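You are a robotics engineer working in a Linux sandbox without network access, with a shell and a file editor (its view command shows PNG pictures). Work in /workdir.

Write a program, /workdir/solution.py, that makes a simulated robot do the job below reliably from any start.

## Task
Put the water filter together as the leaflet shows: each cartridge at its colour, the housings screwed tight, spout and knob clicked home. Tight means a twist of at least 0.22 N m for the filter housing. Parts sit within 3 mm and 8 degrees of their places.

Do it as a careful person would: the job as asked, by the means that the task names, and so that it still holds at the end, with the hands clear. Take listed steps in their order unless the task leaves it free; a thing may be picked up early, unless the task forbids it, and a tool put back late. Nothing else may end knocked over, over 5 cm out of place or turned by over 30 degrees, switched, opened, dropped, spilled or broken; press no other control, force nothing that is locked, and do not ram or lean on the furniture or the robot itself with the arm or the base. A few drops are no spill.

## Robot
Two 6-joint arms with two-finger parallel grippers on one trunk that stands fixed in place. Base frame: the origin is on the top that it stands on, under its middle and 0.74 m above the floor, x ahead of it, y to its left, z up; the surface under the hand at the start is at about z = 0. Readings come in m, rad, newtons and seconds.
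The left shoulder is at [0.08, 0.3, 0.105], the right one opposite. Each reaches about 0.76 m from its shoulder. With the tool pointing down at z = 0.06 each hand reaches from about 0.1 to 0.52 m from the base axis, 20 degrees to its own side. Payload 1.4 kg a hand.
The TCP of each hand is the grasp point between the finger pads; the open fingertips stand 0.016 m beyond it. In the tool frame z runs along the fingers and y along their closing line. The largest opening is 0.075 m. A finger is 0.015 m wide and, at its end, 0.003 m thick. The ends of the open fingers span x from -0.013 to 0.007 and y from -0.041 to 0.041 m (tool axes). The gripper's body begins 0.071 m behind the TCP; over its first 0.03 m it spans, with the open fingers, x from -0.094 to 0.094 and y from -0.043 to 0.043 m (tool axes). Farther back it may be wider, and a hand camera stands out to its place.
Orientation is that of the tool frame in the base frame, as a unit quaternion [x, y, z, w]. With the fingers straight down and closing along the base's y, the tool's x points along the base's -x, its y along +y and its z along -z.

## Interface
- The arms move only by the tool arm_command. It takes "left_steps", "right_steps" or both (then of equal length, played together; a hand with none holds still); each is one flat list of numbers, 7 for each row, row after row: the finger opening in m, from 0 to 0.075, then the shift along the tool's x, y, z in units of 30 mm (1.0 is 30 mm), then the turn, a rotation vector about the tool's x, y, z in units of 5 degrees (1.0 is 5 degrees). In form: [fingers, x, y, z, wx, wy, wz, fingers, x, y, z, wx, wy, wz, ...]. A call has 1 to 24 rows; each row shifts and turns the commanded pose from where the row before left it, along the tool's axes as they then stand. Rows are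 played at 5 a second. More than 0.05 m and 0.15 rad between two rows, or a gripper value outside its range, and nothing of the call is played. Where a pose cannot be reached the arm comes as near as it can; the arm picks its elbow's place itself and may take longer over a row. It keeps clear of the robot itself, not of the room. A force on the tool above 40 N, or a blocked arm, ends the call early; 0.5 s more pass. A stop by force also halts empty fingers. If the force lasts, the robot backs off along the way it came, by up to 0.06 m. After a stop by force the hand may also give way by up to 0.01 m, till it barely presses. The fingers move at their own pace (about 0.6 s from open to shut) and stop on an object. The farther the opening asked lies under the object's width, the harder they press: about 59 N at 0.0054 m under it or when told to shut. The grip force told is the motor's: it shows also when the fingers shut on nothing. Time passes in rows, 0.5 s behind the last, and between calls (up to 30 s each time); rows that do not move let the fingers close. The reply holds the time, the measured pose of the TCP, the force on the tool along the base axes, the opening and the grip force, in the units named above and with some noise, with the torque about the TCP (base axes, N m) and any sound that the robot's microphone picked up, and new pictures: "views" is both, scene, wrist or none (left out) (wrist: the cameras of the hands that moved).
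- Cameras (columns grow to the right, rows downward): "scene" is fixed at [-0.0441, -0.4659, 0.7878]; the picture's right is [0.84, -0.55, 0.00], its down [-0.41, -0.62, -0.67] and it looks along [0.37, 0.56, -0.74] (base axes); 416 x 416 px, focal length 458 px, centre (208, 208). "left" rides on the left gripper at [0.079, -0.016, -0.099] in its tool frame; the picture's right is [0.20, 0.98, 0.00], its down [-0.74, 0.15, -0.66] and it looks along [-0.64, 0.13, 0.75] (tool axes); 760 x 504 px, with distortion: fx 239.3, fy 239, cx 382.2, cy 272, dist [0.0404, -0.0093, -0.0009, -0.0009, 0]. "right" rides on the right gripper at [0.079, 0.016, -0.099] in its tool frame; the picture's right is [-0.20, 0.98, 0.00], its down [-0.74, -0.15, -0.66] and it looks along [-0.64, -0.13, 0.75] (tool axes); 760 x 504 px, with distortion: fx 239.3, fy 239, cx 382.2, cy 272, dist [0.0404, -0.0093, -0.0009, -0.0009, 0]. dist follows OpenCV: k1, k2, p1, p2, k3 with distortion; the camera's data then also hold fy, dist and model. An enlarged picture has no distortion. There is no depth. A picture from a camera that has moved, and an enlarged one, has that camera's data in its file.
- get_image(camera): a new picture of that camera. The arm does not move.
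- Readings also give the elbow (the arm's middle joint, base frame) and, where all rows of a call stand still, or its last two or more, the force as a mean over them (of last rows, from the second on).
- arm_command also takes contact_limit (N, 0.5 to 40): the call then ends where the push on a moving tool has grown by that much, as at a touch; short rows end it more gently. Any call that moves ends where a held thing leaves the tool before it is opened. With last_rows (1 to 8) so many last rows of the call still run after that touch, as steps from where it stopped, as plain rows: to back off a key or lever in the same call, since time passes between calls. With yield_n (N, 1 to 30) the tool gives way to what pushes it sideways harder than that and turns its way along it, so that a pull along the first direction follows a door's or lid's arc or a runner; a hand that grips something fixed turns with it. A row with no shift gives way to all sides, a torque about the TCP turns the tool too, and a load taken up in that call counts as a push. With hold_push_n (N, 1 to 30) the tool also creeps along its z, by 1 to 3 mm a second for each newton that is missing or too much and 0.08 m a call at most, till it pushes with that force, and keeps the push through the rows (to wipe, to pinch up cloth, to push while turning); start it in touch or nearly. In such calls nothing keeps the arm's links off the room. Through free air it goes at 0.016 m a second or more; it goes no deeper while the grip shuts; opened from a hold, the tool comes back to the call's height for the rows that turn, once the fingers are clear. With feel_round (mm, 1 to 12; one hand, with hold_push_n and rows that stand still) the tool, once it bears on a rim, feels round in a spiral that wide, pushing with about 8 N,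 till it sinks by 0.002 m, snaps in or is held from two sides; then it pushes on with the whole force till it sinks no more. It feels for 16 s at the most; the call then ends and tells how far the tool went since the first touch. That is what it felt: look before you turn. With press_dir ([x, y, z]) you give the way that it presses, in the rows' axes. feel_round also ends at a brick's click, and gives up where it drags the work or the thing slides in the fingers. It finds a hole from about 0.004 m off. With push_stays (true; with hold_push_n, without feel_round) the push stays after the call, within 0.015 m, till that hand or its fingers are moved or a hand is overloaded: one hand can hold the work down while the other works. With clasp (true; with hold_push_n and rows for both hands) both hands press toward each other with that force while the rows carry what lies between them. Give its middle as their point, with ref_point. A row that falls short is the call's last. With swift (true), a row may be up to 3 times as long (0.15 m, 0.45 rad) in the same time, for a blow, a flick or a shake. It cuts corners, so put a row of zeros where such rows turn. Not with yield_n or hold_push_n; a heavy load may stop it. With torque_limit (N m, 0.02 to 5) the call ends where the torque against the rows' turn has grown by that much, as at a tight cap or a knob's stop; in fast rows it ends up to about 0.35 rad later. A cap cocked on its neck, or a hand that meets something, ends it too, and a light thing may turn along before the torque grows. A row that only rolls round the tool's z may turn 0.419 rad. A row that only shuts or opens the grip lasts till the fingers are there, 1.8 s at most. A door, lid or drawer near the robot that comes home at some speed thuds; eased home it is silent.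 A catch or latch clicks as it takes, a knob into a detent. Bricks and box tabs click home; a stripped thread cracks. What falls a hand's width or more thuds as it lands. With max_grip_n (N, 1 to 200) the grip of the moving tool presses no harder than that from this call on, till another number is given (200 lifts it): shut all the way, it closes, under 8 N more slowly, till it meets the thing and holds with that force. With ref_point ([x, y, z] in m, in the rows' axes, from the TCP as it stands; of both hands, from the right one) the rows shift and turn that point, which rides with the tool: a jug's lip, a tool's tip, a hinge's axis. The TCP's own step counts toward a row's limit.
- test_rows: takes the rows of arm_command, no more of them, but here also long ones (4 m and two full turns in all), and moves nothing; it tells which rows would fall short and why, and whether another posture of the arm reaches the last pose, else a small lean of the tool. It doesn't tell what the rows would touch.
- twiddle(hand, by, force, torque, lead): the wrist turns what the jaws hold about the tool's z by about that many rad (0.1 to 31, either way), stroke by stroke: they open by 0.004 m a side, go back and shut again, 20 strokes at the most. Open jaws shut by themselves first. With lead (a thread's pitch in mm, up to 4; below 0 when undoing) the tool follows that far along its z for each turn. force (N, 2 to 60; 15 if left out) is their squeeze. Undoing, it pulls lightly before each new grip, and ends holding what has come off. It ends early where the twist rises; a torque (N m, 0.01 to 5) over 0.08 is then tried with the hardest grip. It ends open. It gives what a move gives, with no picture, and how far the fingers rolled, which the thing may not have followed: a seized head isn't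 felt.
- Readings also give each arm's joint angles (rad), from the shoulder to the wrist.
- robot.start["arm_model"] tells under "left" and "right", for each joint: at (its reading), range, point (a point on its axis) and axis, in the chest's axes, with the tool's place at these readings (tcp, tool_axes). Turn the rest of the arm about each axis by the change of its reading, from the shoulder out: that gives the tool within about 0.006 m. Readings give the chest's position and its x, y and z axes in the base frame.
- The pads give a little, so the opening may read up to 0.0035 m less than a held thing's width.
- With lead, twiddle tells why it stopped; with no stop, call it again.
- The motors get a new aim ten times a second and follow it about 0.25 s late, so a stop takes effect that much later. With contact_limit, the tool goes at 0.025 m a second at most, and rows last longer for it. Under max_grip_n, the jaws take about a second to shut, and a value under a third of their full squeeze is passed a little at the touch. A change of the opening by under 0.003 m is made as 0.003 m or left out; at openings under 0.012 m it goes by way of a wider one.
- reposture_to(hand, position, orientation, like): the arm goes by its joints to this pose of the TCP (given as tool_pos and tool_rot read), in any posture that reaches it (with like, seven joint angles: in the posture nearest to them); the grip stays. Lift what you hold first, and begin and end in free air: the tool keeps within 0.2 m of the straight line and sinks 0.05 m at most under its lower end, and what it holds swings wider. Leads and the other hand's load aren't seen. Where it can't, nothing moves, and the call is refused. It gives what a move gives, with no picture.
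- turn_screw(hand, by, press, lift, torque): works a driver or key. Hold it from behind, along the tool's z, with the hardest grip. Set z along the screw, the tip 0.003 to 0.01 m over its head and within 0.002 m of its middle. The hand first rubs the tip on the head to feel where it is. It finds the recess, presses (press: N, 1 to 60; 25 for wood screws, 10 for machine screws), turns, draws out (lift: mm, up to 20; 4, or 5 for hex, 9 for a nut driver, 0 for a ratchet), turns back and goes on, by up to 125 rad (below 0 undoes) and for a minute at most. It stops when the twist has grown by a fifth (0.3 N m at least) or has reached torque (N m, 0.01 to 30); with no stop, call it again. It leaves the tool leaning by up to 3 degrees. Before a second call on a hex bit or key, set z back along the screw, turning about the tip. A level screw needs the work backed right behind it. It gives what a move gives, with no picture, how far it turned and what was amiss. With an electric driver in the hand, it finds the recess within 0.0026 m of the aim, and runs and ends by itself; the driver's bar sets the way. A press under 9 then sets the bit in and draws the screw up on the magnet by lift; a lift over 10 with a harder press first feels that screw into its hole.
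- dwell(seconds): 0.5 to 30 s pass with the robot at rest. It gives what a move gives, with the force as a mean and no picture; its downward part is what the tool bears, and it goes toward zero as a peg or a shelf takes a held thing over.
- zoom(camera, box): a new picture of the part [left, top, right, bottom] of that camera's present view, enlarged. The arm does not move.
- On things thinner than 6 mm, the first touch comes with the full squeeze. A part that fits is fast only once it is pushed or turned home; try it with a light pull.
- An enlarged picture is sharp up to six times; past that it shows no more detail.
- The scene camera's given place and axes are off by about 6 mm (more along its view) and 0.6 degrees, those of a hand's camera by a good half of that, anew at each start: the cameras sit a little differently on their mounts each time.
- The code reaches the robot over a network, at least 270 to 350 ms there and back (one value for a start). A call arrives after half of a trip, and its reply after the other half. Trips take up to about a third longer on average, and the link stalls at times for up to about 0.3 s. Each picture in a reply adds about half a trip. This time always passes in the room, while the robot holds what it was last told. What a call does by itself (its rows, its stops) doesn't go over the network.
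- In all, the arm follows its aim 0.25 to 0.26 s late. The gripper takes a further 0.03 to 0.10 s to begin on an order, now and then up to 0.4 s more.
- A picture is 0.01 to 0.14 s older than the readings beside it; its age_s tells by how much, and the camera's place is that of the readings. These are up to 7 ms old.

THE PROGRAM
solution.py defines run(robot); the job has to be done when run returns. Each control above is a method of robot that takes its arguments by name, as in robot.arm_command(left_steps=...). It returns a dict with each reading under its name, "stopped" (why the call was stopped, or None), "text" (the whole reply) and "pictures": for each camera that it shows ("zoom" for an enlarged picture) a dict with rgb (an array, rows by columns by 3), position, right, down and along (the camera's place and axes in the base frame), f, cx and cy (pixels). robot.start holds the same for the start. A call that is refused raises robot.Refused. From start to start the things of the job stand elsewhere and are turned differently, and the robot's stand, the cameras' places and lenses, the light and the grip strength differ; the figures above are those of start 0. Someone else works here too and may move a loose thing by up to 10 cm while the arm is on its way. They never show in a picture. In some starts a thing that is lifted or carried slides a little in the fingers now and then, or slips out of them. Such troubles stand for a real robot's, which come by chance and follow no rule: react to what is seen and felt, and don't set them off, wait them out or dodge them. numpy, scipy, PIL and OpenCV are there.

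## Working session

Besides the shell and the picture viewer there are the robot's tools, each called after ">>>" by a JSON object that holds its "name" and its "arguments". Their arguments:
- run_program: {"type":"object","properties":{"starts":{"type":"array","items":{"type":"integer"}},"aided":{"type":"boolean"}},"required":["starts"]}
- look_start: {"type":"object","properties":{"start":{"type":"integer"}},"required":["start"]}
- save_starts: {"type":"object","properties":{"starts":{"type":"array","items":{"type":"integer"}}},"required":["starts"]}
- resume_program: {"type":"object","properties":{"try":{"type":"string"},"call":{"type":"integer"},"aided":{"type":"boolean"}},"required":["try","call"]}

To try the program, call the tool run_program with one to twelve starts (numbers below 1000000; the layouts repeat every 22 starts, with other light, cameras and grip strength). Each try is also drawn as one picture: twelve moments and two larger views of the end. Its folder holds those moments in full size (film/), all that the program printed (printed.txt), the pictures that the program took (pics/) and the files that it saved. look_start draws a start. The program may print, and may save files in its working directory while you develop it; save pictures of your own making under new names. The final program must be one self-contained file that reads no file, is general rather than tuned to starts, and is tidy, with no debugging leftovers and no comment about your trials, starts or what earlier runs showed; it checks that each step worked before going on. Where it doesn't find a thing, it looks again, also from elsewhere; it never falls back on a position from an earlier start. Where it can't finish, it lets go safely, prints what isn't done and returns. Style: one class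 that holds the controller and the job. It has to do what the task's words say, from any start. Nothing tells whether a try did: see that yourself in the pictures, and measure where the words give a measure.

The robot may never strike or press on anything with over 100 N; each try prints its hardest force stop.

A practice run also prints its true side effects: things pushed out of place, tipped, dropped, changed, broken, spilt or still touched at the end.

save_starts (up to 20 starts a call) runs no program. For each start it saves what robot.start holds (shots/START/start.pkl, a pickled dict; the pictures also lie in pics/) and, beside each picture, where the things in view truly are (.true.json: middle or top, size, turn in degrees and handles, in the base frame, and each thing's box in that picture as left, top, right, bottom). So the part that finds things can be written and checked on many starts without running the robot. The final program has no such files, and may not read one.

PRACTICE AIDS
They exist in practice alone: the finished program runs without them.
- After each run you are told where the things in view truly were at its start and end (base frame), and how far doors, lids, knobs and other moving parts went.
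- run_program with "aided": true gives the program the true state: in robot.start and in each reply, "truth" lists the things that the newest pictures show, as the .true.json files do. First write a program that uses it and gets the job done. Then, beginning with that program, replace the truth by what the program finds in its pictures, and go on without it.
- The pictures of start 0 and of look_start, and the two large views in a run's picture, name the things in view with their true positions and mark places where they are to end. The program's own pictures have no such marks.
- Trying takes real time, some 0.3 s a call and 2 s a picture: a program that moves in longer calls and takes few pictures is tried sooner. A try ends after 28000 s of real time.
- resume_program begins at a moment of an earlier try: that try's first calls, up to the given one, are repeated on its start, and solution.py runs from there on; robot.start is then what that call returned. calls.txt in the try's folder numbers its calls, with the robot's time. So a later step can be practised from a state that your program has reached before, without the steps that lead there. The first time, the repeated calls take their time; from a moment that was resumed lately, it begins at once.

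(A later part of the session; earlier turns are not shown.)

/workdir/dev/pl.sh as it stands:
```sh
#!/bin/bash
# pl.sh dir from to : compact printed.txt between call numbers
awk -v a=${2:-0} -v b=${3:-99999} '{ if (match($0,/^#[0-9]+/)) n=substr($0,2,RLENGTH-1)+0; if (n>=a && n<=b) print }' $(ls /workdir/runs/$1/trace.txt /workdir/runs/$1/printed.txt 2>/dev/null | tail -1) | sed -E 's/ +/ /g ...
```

```bash
cd /workdir; cp dev/main_053.py solution.py; cmp solution.py dev/main_053.py && echo same; wc -l solution.py; diff dev/main_053.py dev/main.py | head -300
```

```text
same
2058 solution.py
629c629,630
<         return Record(kind=kind, colour=colour, home=home, seat=shifted(home, sink * Z), part=None, tries=0)
---
>         return Record(kind=kind, colour=colour, home=home, seat=shifted(home, sink * Z), part=None,
>                       tries=0, misses=0)
873,875c874,876
<     tilts = [*kind.tilts, *range(105, 256, 15)] if part.awkward and kind in (HOUSING, KNOB) else kind.tilts
<     ends = (0.007, kind.length - 0.007) if kind in (CARTRIDGE, HOUSING) else ()
<     depths = [(kind.pinch, kind.heights), (max(kind.pinch, 0.011), kind.heights + ends)]
---
>     tilts = [*kind.tilts, *range(105, 256, 15)] if part.awkward and kind not in (SEAL, CARTRIDGE) else kind.tilts
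>     spare = (0.007, kind.length - 0.007) if kind in (CARTRIDGE, HOUSING) else (0.07, 0.06) * (kind is SPOUT)
>     depths = [(kind.pinch, kind.heights), (max(kind.pinch, 0.011), kind.heights + spare)]
880c881
<     grips = grips[:, ::2].reshape(-1, 1, 4, 4) if kind is SPOUT else grips
---
>     grips = grips[:, ::1 if part.awkward > 1 else 2].reshape(-1, 1, 4, 4) if kind is SPOUT else grips
1051c1052
<         return feet + plates + placed(inverse(self.station), [rod(ORIGIN, 0.12 * Z, 0.055)])
---
>         return feet + plates + placed(inverse(self.station), [rod(ORIGIN, 0.12 * Z, 0.055 + grown / 2)])
1089c1090,1091
<         slopes = (self.obstacles(arm, arm.held, self.other(arm).q), 0.1), ([CLUTTER], climb)
---
>         obstacles = self.obstacles(arm, arm.held, self.other(arm).q)
>         slopes = (obstacles, 0.1), ([CLUTTER], climb)
1101a1104,1110
>         def roots(end):
>             """The end, and the straight ways back and up from it that hardly get narrower."""
>             tool = tool_pose(arm, end)
>             outs, reach = readings_for(arm, np.array([backed(tool), shifted(tool, BACK_OFF * Z)]))
>             gaps = self.clearance(arm, np.linspace(end, outs, 12), obstacles, balls)
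>             return [[end]] + [[end, out] for out in outs[(reach > 0.04) & (gaps.min(0) > gaps[0] - 0.003)]]
> 
1115c1124
<         trees = [[[end]] for end in ends]
---
>         trees = [roots(end) for end in ends]
1132a1142,1143
>         if arm.held is None and arm.width > arm.opening + 0.005:
>             self.grip(arm, arm.opening, rows=1)
1552c1563,1566
<         """The arm and the grip to take the part with, and the places to choose from then. None if there is no way."""
---
>         """The arm and the grip to take the part with, and the places to choose from then. None if there is no way.
> 
>         As a last resort it is taken though no way on is known, to be laid down where there may be one.
>         """
1565c1579,1580
<             values = takes * np.max([place.merits * place.value for place in places], 0)[..., None]
---
>             onward = np.max([place.merits * (place.value + 1e-6) for place in places], 0) + 1e-9
>             values = takes * onward[..., None]
1690c1705
<         merits = self.merit(arm, part, poses, arm.width + 0.016) / falls ** 2
---
>         merits = self.merit(arm, part, poses, arm.width + 0.016) / falls ** 2 * self.random.uniform(0.6, 1, len(falls))
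1983c1998
<         step.tries += 4
---
>         step.misses += 1
2046c2061
<             while (step := self.next_step()) and step.tries < 24:
---
>             while (step := self.next_step()) and step.tries < 36 and step.misses < 6:
```

```bash
cd /workdir/dev; ls ../runs | grep 055; for d in 055_start207 055_start209 055_start221; do echo "== $d"; tail -n 15 ../runs/$d/printed.txt | cut -c1-250; done
```

```text
055_start200
055_start204
055_start207
055_start208
055_start209
055_start212
055_start214
055_start216
055_start220
055_start221
== 055_start207
Not fitted: chrome spout.
== 055_start209
Not fitted: chrome spout.
== 055_start221
Not fitted: chrome spout.
```

```bash
cd /workdir/dev; for d in 055_start209 055_start207; do echo "== $d"; N=120 ./pl.sh $d 0 400 | cut -c1-220; done
```

```text
== 055_start209
#7 22s look l 265 0.96 
#9 28s look l 234 0.84 
#11 34s look l 236 0.98 
#13 41s look l 206 0.94 
#15 48s look l 257 0.91 
#17 51s look l 252 0.92 
#19 54s look l 213 0.88 
#22 66s look r 250 0.94 
#25 75s look r 244 0.92 
#28 84s look r 244 0.85 
#30 88s look r 249 0.84 
#32 94s look r 260 0.95 
#34 98s look r 225 0.86 
#36 103s look r 238 0.88 
 chrome spout n14 193 0.24 -2.78/3.66 UNSOUND [46.4 292.6 12.8] ax [-415. -907. 69.] moved [0.2 3.7 1.1] 
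 chrome spout n15 447 0.27 -0.93/9.00 UNSOUND [88.6 78.5 59.2] ax [-685. 720. -106.] moved [0.7 1.1 -1.4] 
 chrome spout n15 920 0.64 10.09/9.00 [150.6 -159.6 12.6] ax [-4. -66. 998.] moved [0.3 -0.1 2.6] 
 chrome spout n15 345 0.21 -2.80/9.00 UNSOUND [23.6 -136.8 46.9] ax [-28. 47. 998.] moved [1.4 0.2 1.5] 
 teal knob n15 420 0.92 11.16/11.25 [97. -88. 9.7] ax [-14. 0. 1000.] moved [-2.5 -0.4 -0.3] 
 teal knob n15 325 0.68 11.14/11.25 [93.7 -98.1 20.3] ax [305. 952. 28.] moved [0.9 -0.1 -2.1] 
 teal knob n15 42 0.07 -9.88/12.84 UNSOUND [55.1 -96.9 46. ] ax [187. 31. 982.] moved [8.7 0.6 0.3] 
 teal knob n15 29 0.05 -9.74/13.34 UNSOUND [36.1 -70.1 54.8] ax [877. 480. 26.] moved [0.4 0.6 -3.1] 
 teal knob n15 5 0.01 -15.00/15.00 UNSOUND [-26.9 -115.4 47.4] ax [12. 30. 1000.] moved [-0.8 -1. -1.6] 
 blue housing n15 865 0.90 11.07/11.07 [60.3 -270.4 9.2] ax [-5. 1. 1000.] moved [-2.1 -1.1 -0.8] 
 blue housing n12 285 0.74 3.63/4.71 [-54.6 -272.8 41.4] ax [-964. 225. -141.] moved [-3.2 2.2 6.7] 
 blue housing n15 109 0.10 -10.32/12.59 UNSOUND [-45.4 -166.2 55. ] ax [112. 188. 976.] moved [-7.4 -0.4 8.1] 
 blue housing n15 118 0.10 -9.34/9.34 UNSOUND [74.6 111.3 74.1] ax [-493. 870. -32.] moved [-1.7 0.4 0. ] 
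 blue housing n15 143 0.12 -12.37/12.37 UNSOUND [-1.3 120.4 57.2] ax [17. -2. 1000.] moved [-0.3 0.3 -1.8] 
 blue housing n1 0 0.00 0.03/0.03 UNSOUND [-299.8 -121.7 0. ] ax [0. 0. 1000.] moved [0. 0. 0.] 
 blue housing n12 286 0.74 3.63/4.71 [-54.6 -272.8 41.4] ax [-964. 225. -141.] moved [-3.2 2.2 6.7] 
 blue housing n15 114 0.11 -10.90/10.90 UNSOUND [-39.2 154.1 42.8] ax [60. 9. 998.] moved [2.6 1.7 -2.8] 
 blue housing n15 127 0.11 -9.38/9.38 UNSOUND [47.3 104.2 74.1] ax [-216. 976. -7.] moved [-0.1 -0.7 1.4] 
 blue housing n15 143 0.12 -12.37/12.37 UNSOUND [-1.3 120.4 57.2] ax [17. -2. 1000.] moved [-0.3 0.3 -1.8] 
 blue housing n1 0 0.00 0.03/0.03 UNSOUND [-299.8 -121.7 0. ] ax [0. 0. 1000.] moved [0. 0. 0.] 
 blue housing n2 59 0.69 0.60/0.93 [-148.9 -395. 24.2] ax [-35. 999. 40.] moved [1.5 3.8 -0.4] 
 blue housing n15 114 0.11 -10.90/10.90 UNSOUND [-39.2 154.1 42.8] ax [60. 9. 998.] moved [2.6 1.7 -2.8] 
 blue housing n15 127 0.11 -9.38/9.38 UNSOUND [47.3 104.2 74.1] ax [-216. 976. -7.] moved [-0.1 -0.7 1.4] 
 blue housing n15 143 0.12 -12.37/12.37 UNSOUND [-1.3 120.4 57.2] ax [17. -2. 1000.] moved [-0.3 0.3 -1.8] 
 red cartridge n11 671 0.90 9.72/9.72 [-46.3 311.9 9.8] ax [-4. -1. 1000.] moved [0.4 1.1 -0.2] 
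 red cartridge n12 155 0.20 2.96/9.44 UNSOUND [-60.6 267.5 12.8] ax [271. 856. 440.] moved [-5.8 -0.4 5.4] 
 red cartridge n15 123 0.11 -9.33/10.80 UNSOUND [-37.2 132.1 44.5] ax [42. 31. 999.] moved [2.9 -1. -1. ] 
 red cartridge n15 113 0.10 -6.32/6.32 UNSOUND [-14.6 120.8 65.3] ax [262. 964. -38.] moved [1. -0.4 0.9] 
 red cartridge n15 133 0.12 -12.40/12.15 UNSOUND [0.2 38.2 58.8] ax [2. -24. 1000.] moved [0.3 -0.9 -2.7] 
 yellow cartridge n14 865 0.95 12.33/12.33 [30.9 225.8 9.5] ax [-4. -0. 1000.] moved [0.2 1. -0.5] 
 yellow cartridge n14 180 0.20 4.35/11.98 UNSOUND [9.7 187.3 27.3] ax [464. 849. 252.] moved [0. 5.1 11.4] 
 yellow cartridge n15 137 0.12 -8.06/12.76 UNSOUND [-32.5 110.7 42.8] ax [3. -14. 1000.] moved [1.6 1.4 -2.7] 
 yellow cartridge n15 127 0.11 -4.79/9.32 UNSOUND [-13.7 121.8 64.9] ax [276. 957. -90.] moved [2.6 0.3 -1.8] 
 yellow cartridge n15 136 0.12 -11.99/12.43 UNSOUND [0.2 38.2 58.8] ax [2. -24. 1000.] moved [0.3 -0.9 -2.7] 
 black cartridge n13 586 0.90 5.64/5.89 [62.9 292.6 9.7] ax [-8. -4. 1000.] moved [1.9 -1.2 -0.3] 
 black cartridge n13 99 0.24 0.63/3.59 UNSOUND [33.9 238.2 33. ] ax [447. 888. -106.] moved [-2.3 -2.5 1.1] 
 black cartridge n15 146 0.14 -10.44/10.44 UNSOUND [-5. 160.6 46.2] ax [14. 8. 1000.] moved [-0.5 0.7 0.6] 
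 black cartridge n15 156 0.16 -2.28/3.64 UNSOUND [-1.5 141.6 83.9] ax [715. 553. -427.] moved [0.1 2. 1.9] 
 black cartridge n15 186 0.17 -11.28/11.91 UNSOUND [-1.6 37.3 59.7] ax [44. -4. 999.] moved [0.4 -0.9 -1.9] 
 black seal n15 751 0.80 5.49/7.49 [135.2 10.7 17.6] ax [7. -6. 1000.] moved [0.7 1.2 -1.4] 
 black seal n15 128 0.22 -3.22/9.12 UNSOUND [-15.7 38.1 45.8] ax [-60. 16. 998.] moved [2.7 1.6 0.3] 
 black seal n15 150 0.36 -6.76/6.65 UNSOUND [4.6 121.7 49.6] ax [-170. -50. 984.] moved [4.3 1.6 4.1] 
 black seal n15 97 0.17 -7.89/8.18 UNSOUND [0.5 121.4 57.4] ax [522. 136. 842.] moved [-4.7 -2. 2.2] 
 black seal n15 697 0.78 4.08/6.10 [135. 102.7 17.8] ax [11. -5. 1000.] moved [0.5 0.1 -1.2] 
 black seal n15 132 0.23 -3.25/9.12 UNSOUND [-15.6 38.1 45.8] ax [-58. 14. 998.] moved [2.8 1.6 0.3] 
 black seal n15 150 0.36 -6.76/6.65 UNSOUND [4.6 121.7 49.6] ax [-170. -50. 984.] moved [4.3 1.6 4.1] 
 black seal n15 97 0.17 -7.89/8.18 UNSOUND [0.5 121.4 57.4] ax [522. 136. 842.] moved [-4.7 -2. 2.2] 
 black seal n14 649 0.76 3.09/4.76 [134.6 194.3 17.9] ax [7. -12. 1000.] moved [0.1 1.8 -1.1] 
 black seal n15 128 0.22 -3.08/8.99 UNSOUND [-15.5 38.1 46.2] ax [-76. 34. 996.] moved [2.8 1.6 0.7] 
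 black seal n15 150 0.36 -6.76/6.65 UNSOUND [4.6 121.7 49.6] ax [-170. -50. 984.] moved [4.3 1.6 4.1] 
 black seal n15 97 0.17 -7.89/8.18 UNSOUND [0.5 121.4 57.4] ax [522. 136. 842.] moved [-4.7 -2. 2.2] 
#39 112s prepared; station [278.8 140. 0. ] []
 chrome spout [150.6 -159.6 12.6] ax [-4. -66. 998.] vote inf 
 teal knob [96.8 -88. 10. ] ax [0. 0. 1000.] vote 1.0 
 blue housing [60. -270.3 10. ] ax [0. -0. 1000.] vote 0.74 
 blue housing [-54.6 -272.8 41.4] ax [-964. 225. -141.] vote 0.0 
 blue housing lost vote 0.0 
 red cartridge [-46.5 311.8 10. ] ax [0. -0. 1000.] vote inf 
 yellow cartridge [30.7 225.8 10. ] ax [-0. -0. 1000.] vote inf 
 black cartridge [62.5 292.4 10. ] ax [-0. -0. 1000.] vote inf 
 black seal [135.2 10.7 19. ] ax [0. 0. 1000.] vote inf 
 black seal [135. 102.6 19. ] ax [-0. 0. 1000.] vote inf 
 black seal [134.6 194.3 19. ] ax [0. -0. 1000.] vote inf 
#39 112s === step 0 chrome spout try 1
#43 151s look l 63 1.0 
Setback: matmul: Input operand 1 has a mismatch in its core dimension 0, with gufunc signature (n?,k),(k,m?)->(n?,m?) (size 4 is different from 1).
#43 151s === recover
#43 151s === step 0 chrome spout try 3
#46 156s look l 122 0.99 
Setback: matmul: Input operand 1 has a mismatch in its core dimension 0, with gufunc signature (n?,k),(k,m?)->(n?,m?) (size 4 is different from 1).
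#46 156s === recover
#46 156s === step 0 chrome spout try 5
#49 160s look l 86 0.99 
Setback: matmul: Input operand 1 has a mismatch in its core dimension 0, with gufunc signature (n?,k),(k,m?)->(n?,m?) (size 4 is different from 1).
#49 160s === recover
#49 160s === step 0 chrome spout try 7
#52 164s look l 41 1.0 
Setback: matmul: Input operand 1 has a mismatch in its core dimension 0, with gufunc signature (n?,k),(k,m?)->(n?,m?) (size 4 is different from 1).
#52 164s === recover
#52 164s === step 0 chrome spout try 9
#55 168s look l 35 1.0 
Setback: matmul: Input operand 1 has a mismatch in its core dimension 0, with gufunc signature (n?,k),(k,m?)->(n?,m?) (size 4 is different from 1).
#55 168s === recover
#55 168s === step 0 chrome spout try 11
#58 173s look l 92 1.0 
Setback: matmul: Input operand 1 has a mismatch in its core dimension 0, with gufunc signature (n?,k),(k,m?)->(n?,m?) (size 4 is different from 1).
#58 173s === recover
#58 173s === step 0 chrome spout try 13
#61 177s look l 64 1.0 
Setback: matmul: Input operand 1 has a mismatch in its core dimension 0, with gufunc signature (n?,k),(k,m?)->(n?,m?) (size 4 is different from 1).
#61 177s === recover
#61 177s === step 0 chrome spout try 15
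#64 181s look l 56 1.0 
Setback: matmul: Input operand 1 has a mismatch in its core dimension 0, with gufunc signature (n?,k),(k,m?)->(n?,m?) (size 4 is different from 1).
#64 181s === recover
#64 181s === step 0 chrome spout try 17
#67 186s look l 20 1.0 
Setback: matmul: Input operand 1 has a mismatch in its core dimension 0, with gufunc signature (n?,k),(k,m?)->(n?,m?) (size 4 is different from 1).
#67 186s === recover
#67 186s === step 0 chrome spout try 19
#70 191s look l 33 0.94 
Setback: matmul: Input operand 1 has a mismatch in its core dimension 0, with gufunc signature (n?,k),(k,m?)->(n?,m?) (size 4 is different from 1).
#70 191s === recover
#70 191s === step 0 chrome spout try 21
#73 196s look l 124 0.99 
Setback: matmul: Input operand 1 has a mismatch in its core dimension 0, with gufunc signature (n?,k),(k,m?)->(n?,m?) (size 4 is different from 1).
#73 196s === recover
#73 196s === step 0 chrome spout try 23
#76 200s look l 213 0.99 
Setback: matmul: Input operand 1 has a mismatch in its core dimension 0, with gufunc signature (n?,k),(k,m?)->(n?,m?) (size 4 is different from 1).
#76 200s === recover
#76 200s === step 0 chrome spout try 25
#79 206s look l 25 1.0 
Setback: matmul: Input operand 1 has a mismatch in its core dimension 0, with gufunc signature (n?,k),(k,m?)->(n?,m?) (size 4 is different from 1).
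#79 206s === recover
#79 206s === step 0 chrome spout try 27
#82 210s look l 32 1.0 
Setback: matmul: Input operand 1 has a mismatch in its core dimension 0, with gufunc signature (n?,k),(k,m?)->(n?,m?) (size 4 is different from 1).
#82 210s === recover
#82 210s === step 0 chrome spout try 29
#85 214s look l 40 0.98 
Setback: matmul: Input operand 1 has a mismatch in its core dimension 0, with gufunc signature (n?,k),(k,m?)->(n?,m?) (size 4 is different from 1).
#85 214s === recover
#85 214s === step 0 chrome spout try 31
#88 219s look l 122 1.0 
Setback: matmul: Input operand 1 has a mismatch in its core dimension 0, with gufunc signature (n?,k),(k,m?)->(n?,m?) (size 4 is different from 1).
#88 219s === recover
#88 219s === step 0 chrome spout try 33
#91 224s look l 22 1.0 
Setback: matmul: Input operand 1 has a mismatch in its core dimension 0, with gufunc signature (n?,k),(k,m?)->(n?,m?) (size 4 is different from 1).
#91 224s === recover
#91 224s === step 0 chrome spout try 35
#94 228s look l 17 1.0 
Setback: matmul: Input operand 1 has a mismatch in its core dimension 0, with gufunc signature (n?,k),(k,m?)->(n?,m?) (size 4 is different from 1).
#94 228s === recover
#94 228s === recover
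Not fitted: chrome spout.
#96 237s end; cpu 160
== 055_start207
#7 22s look l 244 0.88 
#9 27s look l 205 0.68 
#12 36s look l 200 0.93 
#15 48s look l 234 0.94 
#17 53s look l 228 0.89 
#19 57s look l 247 0.9 
#21 62s look l 52 0.19 UNS
#23 65s look l 227 0.88 
#27 78s look r 238 0.92 
#30 87s look r 237 0.91 
#33 98s look r 239 0.84 
#35 104s look r 247 0.9 
#38 114s look r 188 0.84 
#40 118s look r 230 0.87 
#42 123s look r 234 0.86 
 chrome spout n15 352 0.38 -0.64/3.02 UNSOUND [162.9 7.9 16.9] ax [-999. 25. 45.] moved [3. 0.3 3.3] 
 chrome spout n15 508 0.30 0.11/9.00 UNSOUND [95.7 68.4 52.9] ax [-795. 606. -0.] moved [-0.7 0.3 0.3] 
 chrome spout n13 861 0.66 9.33/7.80 [151.1 -159.3 11.9] ax [-11. -72. 997.] moved [0.3 -0.2 1.8] 
 chrome spout n15 379 0.24 -1.67/9.00 UNSOUND [21.2 -136.3 45.6] ax [19. 47. 999.] moved [1.5 0.8 0.1] 
 teal knob n15 494 0.91 12.31/12.31 [167.3 -55.7 10. ] ax [5. 1. 1000.] moved [1.4 0.1 -0. ] 
 teal knob n15 386 0.70 11.80/12.00 [177.3 -59.2 20.1] ax [-947. 321. 1.] moved [1. 0.2 -2.6] 
 teal knob n13 33 0.08 -5.52/5.52 UNSOUND [-58.7 -170.2 43.5] ax [-46. -42. 998.] moved [-9.2 -6.9 -2. ] 
 teal knob n13 32 0.07 -5.55/5.55 UNSOUND [-62.8 -180.3 55.7] ax [288. 945. -157.] moved [-9.6 -6.1 -4.3] 
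 teal knob n15 0 0.00 -14.74/14.74 UNSOUND [-26. -114. 49.] ax [-0. 0. 1000.] moved [0. 0. 0.] 
 blue housing n12 563 0.74 7.05/9.40 [-34.7 -224.9 9.1] ax [-5. 0. 1000.] moved [3.5 -2.7 -0.9] 
 blue housing n11 632 0.80 8.01/9.40 [92.1 -331.7 36.2] ax [244. 970. 6.] moved [3.5 -1.6 -0.3] 
 blue housing n14 100 0.12 -4.41/9.92 UNSOUND [-59.4 -199.4 36.3] ax [61. 155. 986.] moved [-10.9 -28.8 -10. ] 
 blue housing n15 134 0.12 -8.13/12.39 UNSOUND [58.4 -215.8 65.8] ax [-71. 986. 153.] moved [5.8 -5.4 2.1] 
 blue housing n15 125 0.10 -12.59/12.59 UNSOUND [0.2 122.1 57.2] ax [25. -4. 1000.] moved [1.6 1.9 -1.9] 
 blue housing n12 563 0.74 7.10/9.13 [-34.7 -224.9 9.1] ax [-5. 0. 1000.] moved [3.5 -2.7 -0.9] 
 blue housing n7 321 0.63 3.22/5.93 [-72.4 -317.3 36.9] ax [991. -131. -3.] moved [1.4 -1.9 -0. ] 
 blue housing n14 116 0.13 -4.44/9.53 UNSOUND [-57.6 -197.4 40.3] ax [1. 244. 970.] moved [-12.4 -21.8 -6.9] 
 blue housing n15 85 0.11 -4.84/8.67 UNSOUND [-27.2 -217.7 83.2] ax [-659. 711. -245.] moved [-18.9 -15.9 -2.8] 
 blue housing n15 125 0.10 -12.59/12.59 UNSOUND [0.2 122.1 57.2] ax [25. -4. 1000.] moved [1.6 1.9 -1.9] 
 blue housing n1 5 0.24 0.00/0.00 UNSOUND [-261.3 -187.5 -1.8] ax [49. 64. 997.] moved [1. -1.9 -1.9] 
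 blue housing n7 278 0.89 3.80/3.80 [37.1 -331.6 36.2] ax [-992. 127. 6.] moved [-0.1 -1.8 -0.3] 
 blue housing n15 76 0.10 -5.67/5.67 UNSOUND [-41. -200.2 40.2] ax [102. 273. 957.] moved [-3.6 -22.9 -7.8] 
 blue housing n15 55 0.09 -4.67/4.99 UNSOUND [-7.1 -211.4 82.5] ax [-793. 559. -243.] moved [-6.3 -18.2 -3.3] 
 blue housing n15 117 0.10 -11.76/11.89 UNSOUND [-3.3 138.2 73.9] ax [126. -165. 978.] moved [3.8 9. 13.7] 
 red cartridge n1 0 0.00 0.00/0.00 UNSOUND [-201.6 181.7 0. ] ax [0. 0. 1000.] moved [0. 0. 0.] 
 red cartridge n11 527 0.64 5.14/5.84 [11.4 367.2 17.6] ax [-13. 1000. -2.] moved [-2.6 -1.7 0.3] 
 red cartridge n14 41 0.06 -4.64/4.64 UNSOUND [-60. -156.7 46.6] ax [63. -349. 935.] moved [-10.3 -10.2 -1.8] 
 red cartridge n14 37 0.06 -3.39/3.39 UNSOUND [-34.4 -206.6 40.3] ax [-412. 792. 452.] moved [-6.1 -8.7 -2.1] 
 red cartridge n15 106 0.09 -12.63/12.63 UNSOUND [-1.3 -44. 58.9] ax [44. -15. 999.] moved [0.7 -0.7 -2.7] 
 yellow cartridge n14 828 0.89 11.75/11.92 [-5.4 255.3 9.3] ax [3. 9. 1000.] moved [-1.4 0.8 -0.7] 
 yellow cartridge n13 178 0.22 2.74/11.36 UNSOUND [-19.2 209.7 14. ] ax [249. 844. 476.] moved [0.1 1.4 8.2] 
 yellow cartridge n14 46 0.06 -4.33/4.33 UNSOUND [-66.3 -158.2 46.7] ax [200. -307. 931.] moved [-10.4 -9.8 -1.9] 
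 yellow cartridge n14 56 0.10 -2.40/2.40 UNSOUND [-32.4 -209.6 38.7] ax [-485. 746. 455.] moved [-7.4 -13.8 -3.5] 
 yellow cartridge n15 108 0.09 -12.63/12.63 UNSOUND [-1.3 -44. 58.8] ax [42. -13. 999.] moved [0.6 -0.5 -2.7] 
 black cartridge n14 947 0.93 11.33/12.08 [98.8 314.9 9.3] ax [0. 4. 1000.] moved [-0.5 4.3 -0.7] 
 black cartridge n14 214 0.21 1.07/6.55 UNSOUND [87.3 255.2 32. ] ax [195. 977. -90.] moved [-3.3 -3. 0.7] 
 black cartridge n14 100 0.12 -3.85/4.01 UNSOUND [-45.2 -189.7 46.2] ax [-85. 374. 924.] moved [-2.2 -10.7 -2.7] 
 black cartridge n14 50 0.07 -3.13/3.44 UNSOUND [-21.7 -201.4 48.1] ax [-472. 764. 440.] moved [-0.3 -4.7 5.2] 
 black cartridge n15 205 0.18 -13.18/13.82 UNSOUND [-1.9 36.5 60.5] ax [24. 44. 999.] moved [-0.8 0.4 -1.1] 
 black seal n15 726 0.78 4.26/7.18 [134.9 10.9 17.8] ax [6. -4. 1000.] moved [0.4 -1.6 -1.2] 
 black seal n12 53 0.09 -5.09/5.68 UNSOUND [-54.6 -167.2 47.9] ax [29. -233. 972.] moved [-6. -3.1 2.4] 
 black seal n15 154 0.34 -7.20/7.36 UNSOUND [3.6 120.5 46.8] ax [-52. 3. 999.] moved [3.5 0.5 1.3] 
 black seal n15 75 0.14 -8.39/8.47 UNSOUND [-0.1 123.2 54.9] ax [346. 419. 840.] moved [-3.1 -2.3 -0.3] 
 black seal n14 613 0.74 2.76/5.01 [135.3 102.8 17.7] ax [4. -12. 1000.] moved [0.8 0.3 -1.3] 
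 black seal n12 47 0.08 -4.94/5.58 UNSOUND [-55.5 -167.2 48.3] ax [41. -231. 972.] moved [-6.9 -3.1 2.7] 
 black seal n15 75 0.29 -3.67/3.74 UNSOUND [-10.5 121.5 38.3] ax [155. 337. 929.] moved [-10.2 2.2 -7.4] 
 black seal n15 75 0.14 -8.39/8.47 UNSOUND [-0.1 123.2 54.9] ax [346. 419. 840.] moved [-3.1 -2.3 -0.3] 
 black seal n14 578 0.72 2.47/4.45 [135.1 194.9 17.6] ax [-1. -19. 1000.] moved [0.6 -0.6 -1.4] 
 black seal n12 29 0.06 -4.75/5.58 UNSOUND [-56. -170. 45.3] ax [55. -12. 998.] moved [-7.4 -5.6 -0.2] 
 black seal n15 154 0.34 -7.20/7.36 UNSOUND [3.6 120.5 46.8] ax [-52. 3. 999.] moved [3.5 0.5 1.3] 
 black seal n15 75 0.14 -8.39/8.47 UNSOUND [-0.1 123.2 54.9] ax [346. 419. 840.] moved [-3.1 -2.3 -0.3] 
#44 130s prepared; station [277.3 146. 0. ] []
 chrome spout [151.1 -159.3 11.9] ax [-11. -72. 997.] vote inf 
 teal knob [167.3 -55.7 10. ] ax [0. -0. 1000.] vote 1.0 
 blue housing [92.1 -331.7 36.8] ax [244. 970. -0.] vote 0.0 
 blue housing [-34.9 -224.9 10. ] ax [-0. 0. 1000.] vote 2.69 
 blue housing [37.1 -331.6 36.8] ax [-992. 127. 0.] vote 0.95 
 red cartridge [11.4 367.2 17.2] ax [-13. 1000. 0.] vote inf 
 yellow cartridge [-5.3 255.7 10. ] ax [-0. 0. 1000.] vote inf 
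 black cartridge [98.8 315. 10. ] ax [0. 0. 1000.] vote inf 
 black seal [134.9 10.9 19. ] ax [0. 0. 1000.] vote inf 
 black seal [135.3 102.8 19. ] ax [0. 0. 1000.] vote inf 
 black seal [135.1 194.9 19. ] ax [-0. -0. 1000.] vote inf 
#44 130s === step 0 chrome spout try 1
#45 130s take chrome spout [151.1 -159.3 11.9] ax [-11. -72. 997.] right tilt 40 at [0.5 -0. 112.2]
#49 172s look r 148 0.68 
 chrome spout n1 77 0.74 0.88/0.60 [150. -159.3 10.6] ax [0. -60. 998.] moved [-0.3 0.9 -1.2] yaw -89.9/-90.0 ERR [0.1 0. 0.8] tilt 3.4/4
#55 185s shut 7.8 54.4
#57 187s look r 143 0.67 
 inspect H0 [43, 35, 33] 0.75 of 69 [148.9 -161.3 39.4] ax [15. -58. 998.] moved [0.5 0.5 0.8] yaw -89.6/-91.0 ERR [1.3 1.2 0.6] tilt 3.4/4
#57 187s TEST DROP (0.2798359217092908, 0.019799999999999998)
#58 196s LOST chrome spout [20. -138.2 101.5] ax [1. -1. 1000.]
Setback: the spout slipped out of the fingers.
#58 196s === recover
#59 197s === step 0 chrome spout try 3
#60 197s TRUTH filter housing [-15. -284. 37.] 90 84.0
#60 197s TRUTH filter housing [407. -362. 27.] 90 -1.0
#60 197s TRUTH filter spout [83. -248. 18.] 93 -180.0
#60 197s LOST blue housing [92.1 -331.7 36.8] ax [244. 970. -0.]
#60 197s LOST blue housing [37.1 -331.6 36.8] ax [-992. 127. 0.]
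#63 205s look r 75 0.99 
 chrome spout n2 162 0.75 1.52/1.65 [112.5 -171.9 19.2] ax [-14. -999. -34.] moved [-2. 0.1 -0.3] yaw 179.3/-180.0 ERR [-0.5 -2.5 0.4] tilt 91.9/93
 chrome spout n1 47 0.41 0.21/0.60 UNSOUND [82.5 51. 46.3] ax [-699. 711. 79.] moved [-0.4 -0.1 -0.2] yaw -135.5/-180.0 ERR [-76.3 334.8 34.8] tilt 85.5/93
 chrome spout n2 40 0.30 0.01/1.20 UNSOUND [152.8 -163.2 8.6] ax [-29. -46. 998.] moved [-0.6 -2.3 -1.3] yaw -69.2/-180.0 ERR [77.8 54.1 68.6] tilt 3.1/93
 chrome spout n1 33 0.28 -0.04/0.60 UNSOUND [18.8 -135.8 44.8] ax [16. 43. 999.] moved [-0. 0.9 -0.6] yaw 92.6/-180.0 ERR [-64.3 144.5 104.5] tilt 2.6/93
Setback: matmul: Input operand 1 has a mismatch in its core dimension 0, with gufunc signature (n?,k),(k,m?)->(n?,m?) (size 4 is different from 1).
#63 205s === recover
#63 205s === step 0 chrome spout try 5
#66 214s look r 32 1.0 
Setback: matmul: Input operand 1 has a mismatch in its core dimension 0, with gufunc signature (n?,k),(k,m?)->(n?,m?) (size 4 is different from 1).
#66 214s === recover
#66 214s === step 0 chrome spout try 7
#69 218s look r 35 1.0 
Setback: matmul: Input operand 1 has a mismatch in its core dimension 0, with gufunc signature (n?,k),(k,m?)->(n?,m?) (size 4 is different from 1).
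#69 218s === recover
#69 218s === step 0 chrome spout try 9
#72 223s look r 32 0.91 
Setback: matmul: Input operand 1 has a mismatch in its core dimension 0, with gufunc signature (n?,k),(k,m?)->(n?,m?) (size 4 is different from 1).
#72 223s === recover
#72 223s === step 0 chrome spout try 11
#75 228s look r 37 0.95 
Setback: matmul: Input operand 1 has a mismatch in its core dimension 0, with gufunc signature (n?,k),(k,m?)->(n?,m?) (size 4 is different from 1).
#75 228s === recover
#75 228s === step 0 chrome spout try 13
#78 232s look r 29 1.0 
Setback: matmul: Input operand 1 has a mismatch in its core dimension 0, with gufunc signature (n?,k),(k,m?)->(n?,m?) (size 4 is different from 1).
#78 232s === recover
#78 232s === step 0 chrome spout try 15
#81 237s look r 28 1.0 
Setback: matmul: Input operand 1 has a mismatch in its core dimension 0, with gufunc signature (n?,k),(k,m?)->(n?,m?) (size 4 is different from 1).
#81 237s === recover
#81 237s === step 0 chrome spout try 17
#84 241s look r 38 0.97 
Setback: matmul: Input operand 1 has a mismatch in its core dimension 0, with gufunc signature (n?,k),(k,m?)->(n?,m?) (size 4 is different from 1).
#84 241s === recover
#84 241s === step 0 chrome spout try 19
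#87 246s look r 30 0.94 
Setback: matmul: Input operand 1 has a mismatch in its core dimension 0, with gufunc signature (n?,k),(k,m?)->(n?,m?) (size 4 is different from 1).
#87 246s === recover
#87 246s === step 0 chrome spout try 21
#90 250s look r 59 1.0 
Setback: matmul: Input operand 1 has a mismatch in its core dimension 0, with gufunc signature (n?,k),(k,m?)->(n?,m?) (size 4 is different from 1).
#90 250s === recover
#90 250s === step 0 chrome spout try 23
#93 255s look r 29 1.0 
Setback: matmul: Input operand 1 has a mismatch in its core dimension 0, with gufunc signature (n?,k),(k,m?)->(n?,m?) (size 4 is different from 1).
#93 255s === recover
#93 255s === step 0 chrome spout try 25
#96 259s look r 33 0.92 
Setback: matmul: Input operand 1 has a mismatch in its core dimension 0, with gufunc signature (n?,k),(k,m?)->(n?,m?) (size 4 is different from 1).
#96 259s === recover
#96 259s === step 0 chrome spout try 27
#99 265s look r 30 1.0 
Setback: matmul: Input operand 1 has a mismatch in its core dimension 0, with gufunc signature (n?,k),(k,m?)->(n?,m?) (size 4 is different from 1).
#99 265s === recover
#99 265s === step 0 chrome spout try 29
#102 271s look r 35 0.97 
Setback: matmul: Input operand 1 has a mismatch in its core dimension 0, with gufunc signature (n?,k),(k,m?)->(n?,m?) (size 4 is different from 1).
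#102 271s === recover
#102 271s === step 0 chrome spout try 31
#105 275s look r 53 1.0 
Setback: matmul: Input operand 1 has a mismatch in its core dimension 0, with gufunc signature (n?,k),(k,m?)->(n?,m?) (size 4 is different from 1).
#105 275s === recover
#105 275s === step 0 chrome spout try 33
#108 279s look r 37 1.0 
Setback: matmul: Input operand 1 has a mismatch in its core dimension 0, with gufunc signature (n?,k),(k,m?)->(n?,m?) (size 4 is different from 1).
#108 279s === recover
#108 279s === step 0 chrome spout try 35
#111 283s look r 29 1.0 
Setback: matmul: Input operand 1 has a mismatch in its core dimension 0, with gufunc signature (n?,k),(k,m?)->(n?,m?) (size 4 is different from 1).
#111 283s === recover
#111 283s === recover
Not fitted: chrome spout.
#113 292s end; cpu 164
```

```bash
cd /workdir/dev; sed -n 1960,2075p main.py
```

```text
            self.sweep(arm, subdivided(tools[entry::-1], 2), False)
        arm.way_out = shifted(tools[0], 0.012 * Z)
        work(arm, part, tools)
        if entry:
            self.sweep(arm, subdivided(tools[:entry + 1], 2), False)
        arm.way_out = backed(tools[entry], 0.035)
        self.withdraw(arm)
        self.check_seat(part, step.home if part.fast else step.seat, self.look(arm))

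    # ------------------------------------------------------------ the steps

    def advance(self, step):
        """Takes the next action toward this step."""
        if step.tries == 1:
            for arm in self.arms:
                arm.failed_at = []
        self.search(step.kind)
        if step is not self.next_step():
            return
        loose = [part for part in self.parts if part.kind is step.kind and part.colour == step.colour
                 and part.pose is not None and not any(part is other.part for other in self.steps)]
        loose.sort(key=lambda part: norm(part.pose[:3, 3] - step.seat[:3, 3]))
        if loose and near(loose[0].pose, step.seat, 0.04, 1):
            loose = loose[:1]
            if self.finish_step(step, loose[0]):
                return
        for awkward, part in product(range(3), sorted(loose, key=lambda part: part.attempts // 3)):
            part.awkward = awkward
            if not awkward:
                self.make_sure_of_ends(part)
            if plan := self.plan(part, step.seat):
                part.attempts += 1
                arm, grip, places = plan
                if self.grasp(arm, part, grip):
                    self.deliver(arm, places)
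                return
        for part in loose:
            self.lose(part)
        step.misses += 1
        raise RuntimeError(f'no {step.kind.name} can be ' + ('taken' if loose else 'found'))

    def finish_step(self, step, part):
        """Fastens a part that is on its seat, and counts the step as done once the part is home."""
        kind, home = step.kind, near(part.pose, step.home, 0.003)
        if part.fast and (home or kind is not HOUSING) or kind is CARTRIDGE and home:
            step.part = part
        elif kind is SEAL and near(part.pose, step.home, 0.016, 1):
            self.tamp(part, step.home)
        elif kind is HOUSING and part.turned is not None and near(part.pose, step.home, THREAD + 0.004, 0.1):
            self.turn_housing(part, step, self.unscrew if part.fast or part.turned > 4.5 else self.screw_down)
        elif kind is SPOUT and near(part.pose, step.home, 0.012, 0.2):
            self.point_spout(part, step.home)
        else:
            return False
        return True

    def recover(self, step):
        """After a setback: backs the hands out, puts aside what they hold and sees to the bare cartridges."""
        for arm in self.arms:
            if arm.held is None and arm.opening == 0:
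                self.grip(arm, arm.width + 0.016)
            self.withdraw(arm)
            if part := arm.held:
                part.vote = 0 if part.kind is HOUSING else part.vote
                places = self.places(part, step.seat, grips_on(part), 2)[part.kind is not SPOUT:]
                if not self.attempt(self.deliver, arm, places) and arm.held is not None:
                    self.withdraw(arm)
                    self.put_aside(arm)
        for done in self.steps:
            if done.kind is CARTRIDGE and done.part is not None and not self.covered(done.part):
                self.check_seat(done.part, done.home)
                if done.part is not None and not near(done.part.pose, done.home, 0.003):
                    done.part = None

    def next_step(self):
        return next((step for step in self.steps if step.part is None), None)

    def attempt(self, action, *arguments):
        try:
            action(*arguments)
            return True
        except (RuntimeError, ValueError, self.robot.Refused) as setback:
            print(f'Setback: {setback}.')
            if self.last_goal is not None:
                arm, q = self.last_goal
                arm.failed_at.append(q)
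            self.last_goal = None
            return False

    def leave(self, arm):
        """Lowers whatever the hand still holds till it bears, lets it go and raises the hand well clear."""
        while arm.held is not None:
            tool = tool_pose(arm)
            self.attempt(self.straight, arm, shifted(tool, -0.015 * Z), 0.004, True)
            if arm.held is not None and tool_pose(arm)[2, 3] > tool[2, 3] - 0.008:
                self.let_go(arm)
        self.travel(arm, np.array([-0.3 * arm.side, -0.3, -0.1, 1.45, 0, 0]))

    def run(self):
        if self.attempt(self.open_up) and any(self.attempt(self.prepare) for _ in range(3)):
            well = True
            while (step := self.next_step()) and step.tries < 36 and step.misses < 6:
                step.tries += 1
                well = self.attempt(self.advance if well else self.recover, step)
            if step is not None:
                self.attempt(self.recover, step)
        for arm in self.arms:
            self.attempt(self.leave, arm)
        undone = [f'{step.colour} {step.kind.name}' for step in self.steps if step.part is None]
        print('Not fitted: ' + ', '.join(undone) + '.' if undone else 'The filter is put together.')


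def run(robot):
    FilterAssembly(robot).run()
```

```bash
cd /workdir/dev; grep -l "matmul" ../runs/*/trace.txt ../runs/*/printed.txt 2>/dev/null | xargs grep -c matmul; sed -n 860,900p main.py; sed -n 1080,1160p main.py
```

```text
../runs/055_start207/trace.txt:17
../runs/055_start209/trace.txt:18
../runs/055_start221/trace.txt:17

BACK_OFF = 0.05


def backed(tool, by=BACK_OFF):
    return tool @ frame(-by * Z)


def grips_on(part):
    """The tool's poses in the part's frame: a row for each grip, of the ways round the part that come to the same.

    A part that lies awkwardly may also be taken from its lower end's side and, at worst, with the very fingertips.
    """
    kind, tools = part.kind, []
    tilts = [*kind.tilts, *range(105, 256, 15)] if part.awkward and kind not in (SEAL, CARTRIDGE) else kind.tilts
    spare = (0.007, kind.length - 0.007) if kind in (CARTRIDGE, HOUSING) else (0.07, 0.06) * (kind is SPOUT)
    depths = [(kind.pinch, kind.heights), (max(kind.pinch, 0.011), kind.heights + spare)]
    for pinch, heights in depths[:max(part.awkward, 1)]:
        height, aside, tilt = grid(heights, kind.asides, np.radians(tilts)).T
        tools.append(frame(np.c_[0 * aside, aside, height], tool_axes(0, tilt)) @ frame((-0.001, 0, -pinch)))
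    grips = frame(ORIGIN, turn(Z, WAYS)) @ np.vstack(tools)[:, None]
    grips = grips[:, ::1 if part.awkward > 1 else 2].reshape(-1, 1, 4, 4) if kind is SPOUT else grips
    if kind is SEAL:
        return grips
    balls = hand_balls(1, kind.width + 0.016)
    gaps = [distance(apply(backed(grips[:, 0], by), balls[:, :3]), kind.solids) - balls[:, 3] for by in (0, 0.02, 0.04)]
    return grips[np.min(gaps, (0, 2)) > 0.004]


def seating_quality(kind, grips):
    """How well a part is seen, guided and pushed onto its seat with these grips."""
    tilt = np.degrees(np.arctan2(-grips[..., 2, 0], -grips[..., 2, 2]))
    if kind is KNOB or kind is SEAL:
        return np.interp(tilt, (-90, -45, -15, 0, 20, 45, 90), (0.02, 0.2, 0.8, 1, 1, 0.5, 0.02))
    return np.interp(tilt, (-90, -45, -15, 0, 15, 40, 60, 90), (0.02, 0.15, 0.3, 0.75, 1, 1, 0.55, 0.05))


def lift_off(kind, pose):
    """How far straight up a part at this pose has to go to be free."""
    return kind.stops[0] + 0.01 if floor_under(pose[:3, 3]) > 0.04 and pose[2, 2] > 0.9 else 0.03

            return balls
        skin = arm.held.kind.skin
        return np.vstack([balls, np.c_[apply(arm.in_hand, skin[:, :3]), skin[:, 3]]])

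    def route(self, arm, goal, room, climb):
        """Readings to pass on the way to the goal, keeping this much room where its ends allow.

        Since things may have been moved, it also rises over all of them, at least as steeply as the climb.
        """
        balls, ends = self.carried_balls(arm), np.array([arm.q, goal])
        obstacles = self.obstacles(arm, arm.held, self.other(arm).q)
        slopes = (obstacles, 0.1), ([CLUTTER], climb)
        groups = [(solids, slope, self.clearance(arm, ends, solids, balls)) for solids, slope in slopes if slope]
        tips = tool_pose(arm, ends)[:, :3, 3]

        def advance(a, b):
            """The stretch from a toward b that is free, and whether it gets there."""
            q = np.linspace(a, b, 3 + int(effort(a, b) / 0.03))
            away = norm(tool_pose(arm, q)[:, None, :3, 3] - tips)
            free = np.ones(len(q), bool)
            for solids, slope, gaps in groups:
                free &= self.clearance(arm, q, solids, balls) > np.minimum(room, (gaps - 0.002 + slope * away).min(1))
            return (q, True) if free[1:].all() else (q[:max(np.argmin(free[1:]), 1)], False)

        def roots(end):
            """The end, and the straight ways back and up from it that hardly get narrower."""
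            tool = tool_pose(arm, end)
            outs, reach = readings_for(arm, np.array([backed(tool), shifted(tool, BACK_OFF * Z)]))
            gaps = self.clearance(arm, np.linspace(end, outs, 12), obstacles, balls)
            return [[end]] + [[end, out] for out in outs[(reach > 0.04) & (gaps.min(0) > gaps[0] - 0.003)]]

        def shortened(stops):
            for _ in range(40):
                way = np.vstack([np.linspace(a, b, 4, endpoint=False) for a, b in zip(stops, stops[1:])] + [goal])
                i, k = np.sort(self.random.choice(len(way), 2, replace=False))
                i, k = (i // 4 * 4, (k + 3) // 4 * 4) if self.random.random() < 0.7 else (i, k)
                shorter = stops[:(i + 3) // 4] + [way[i], way[k]] + stops[k // 4 + 1:]
                costs = [sum(effort(a, b) + 0.2 for a, b in zip(s, s[1:])) for s in (shorter, stops)]
                if costs[0] < costs[1] - 0.01 and advance(way[i], way[k])[1]:
                    stops = shorter
            return stops

        if advance(*ends)[1]:
            return [goal]
        trees = [roots(end) for end in ends]
        for attempt in range(250):
            spread = self.random.uniform(0.1, 0.7) * (self.random.normal(size=6) * 0.7 - [0, 0.5, 0.2, 0, 0, 0])
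            target = arm.q + self.random.uniform(-0.1, 1.1) * (goal - arm.q) + spread
            target = np.clip(target, LOWEST + 0.08, HIGHEST - 0.08)
            if readings_for(arm, tool_pose(arm, target))[1] < 0.04:
                continue
            for tree in trees[::1 if attempt % 2 else -1]:
                branch = min(tree, key=lambda stops: effort(stops[-1], target))
                stretch, there = advance(branch[-1], target)
                target = stretch[-1]
                tree.append(branch + [target] * (len(stretch) > 1))
            if there:
                return shortened(trees[0][-1] + trees[1][-1][-2::-1])[1:]
        return None

    def travel(self, arm, goal):
        self.last_goal = arm, goal
        if arm.held is None and arm.width > arm.opening + 0.005:
            self.grip(arm, arm.opening, rows=1)
        demands = [(0.02, 0.5), (0.02, 0.1), (0.01, 0.1)] + [(0.01, 0)] * (not self.lost())
        stops = next(filter(None, (self.route(arm, goal, *demand) for demand in demands)), None)
        if stops is None:
            raise RuntimeError('no free way')
        speed = 1.0 if arm.held is None else 0.7
        if not self.play(arm, np.vstack([between(a, b, speed) for a, b in zip([arm.q] + stops, stops)])):
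            raise RuntimeError('stopped on the way')

    def rest(self, arm):
        """Readings with the hand raised and swung as far aside as there is room."""
        q = np.array([(swing * arm.side, -0.4, -0.3, 1.3, 0, 0) for swing in (0.7, 0.5, 0.3, 0.1, -0.1)])
        room = distance(tool_pose(arm, q)[:, :3, 3], WALLS, 0.2)
        return q[np.argmax(room)]

    def park(self, arm):
        if effort(arm.q, self.rest(arm)) > 0.1:
            self.travel(arm, self.rest(arm))
```

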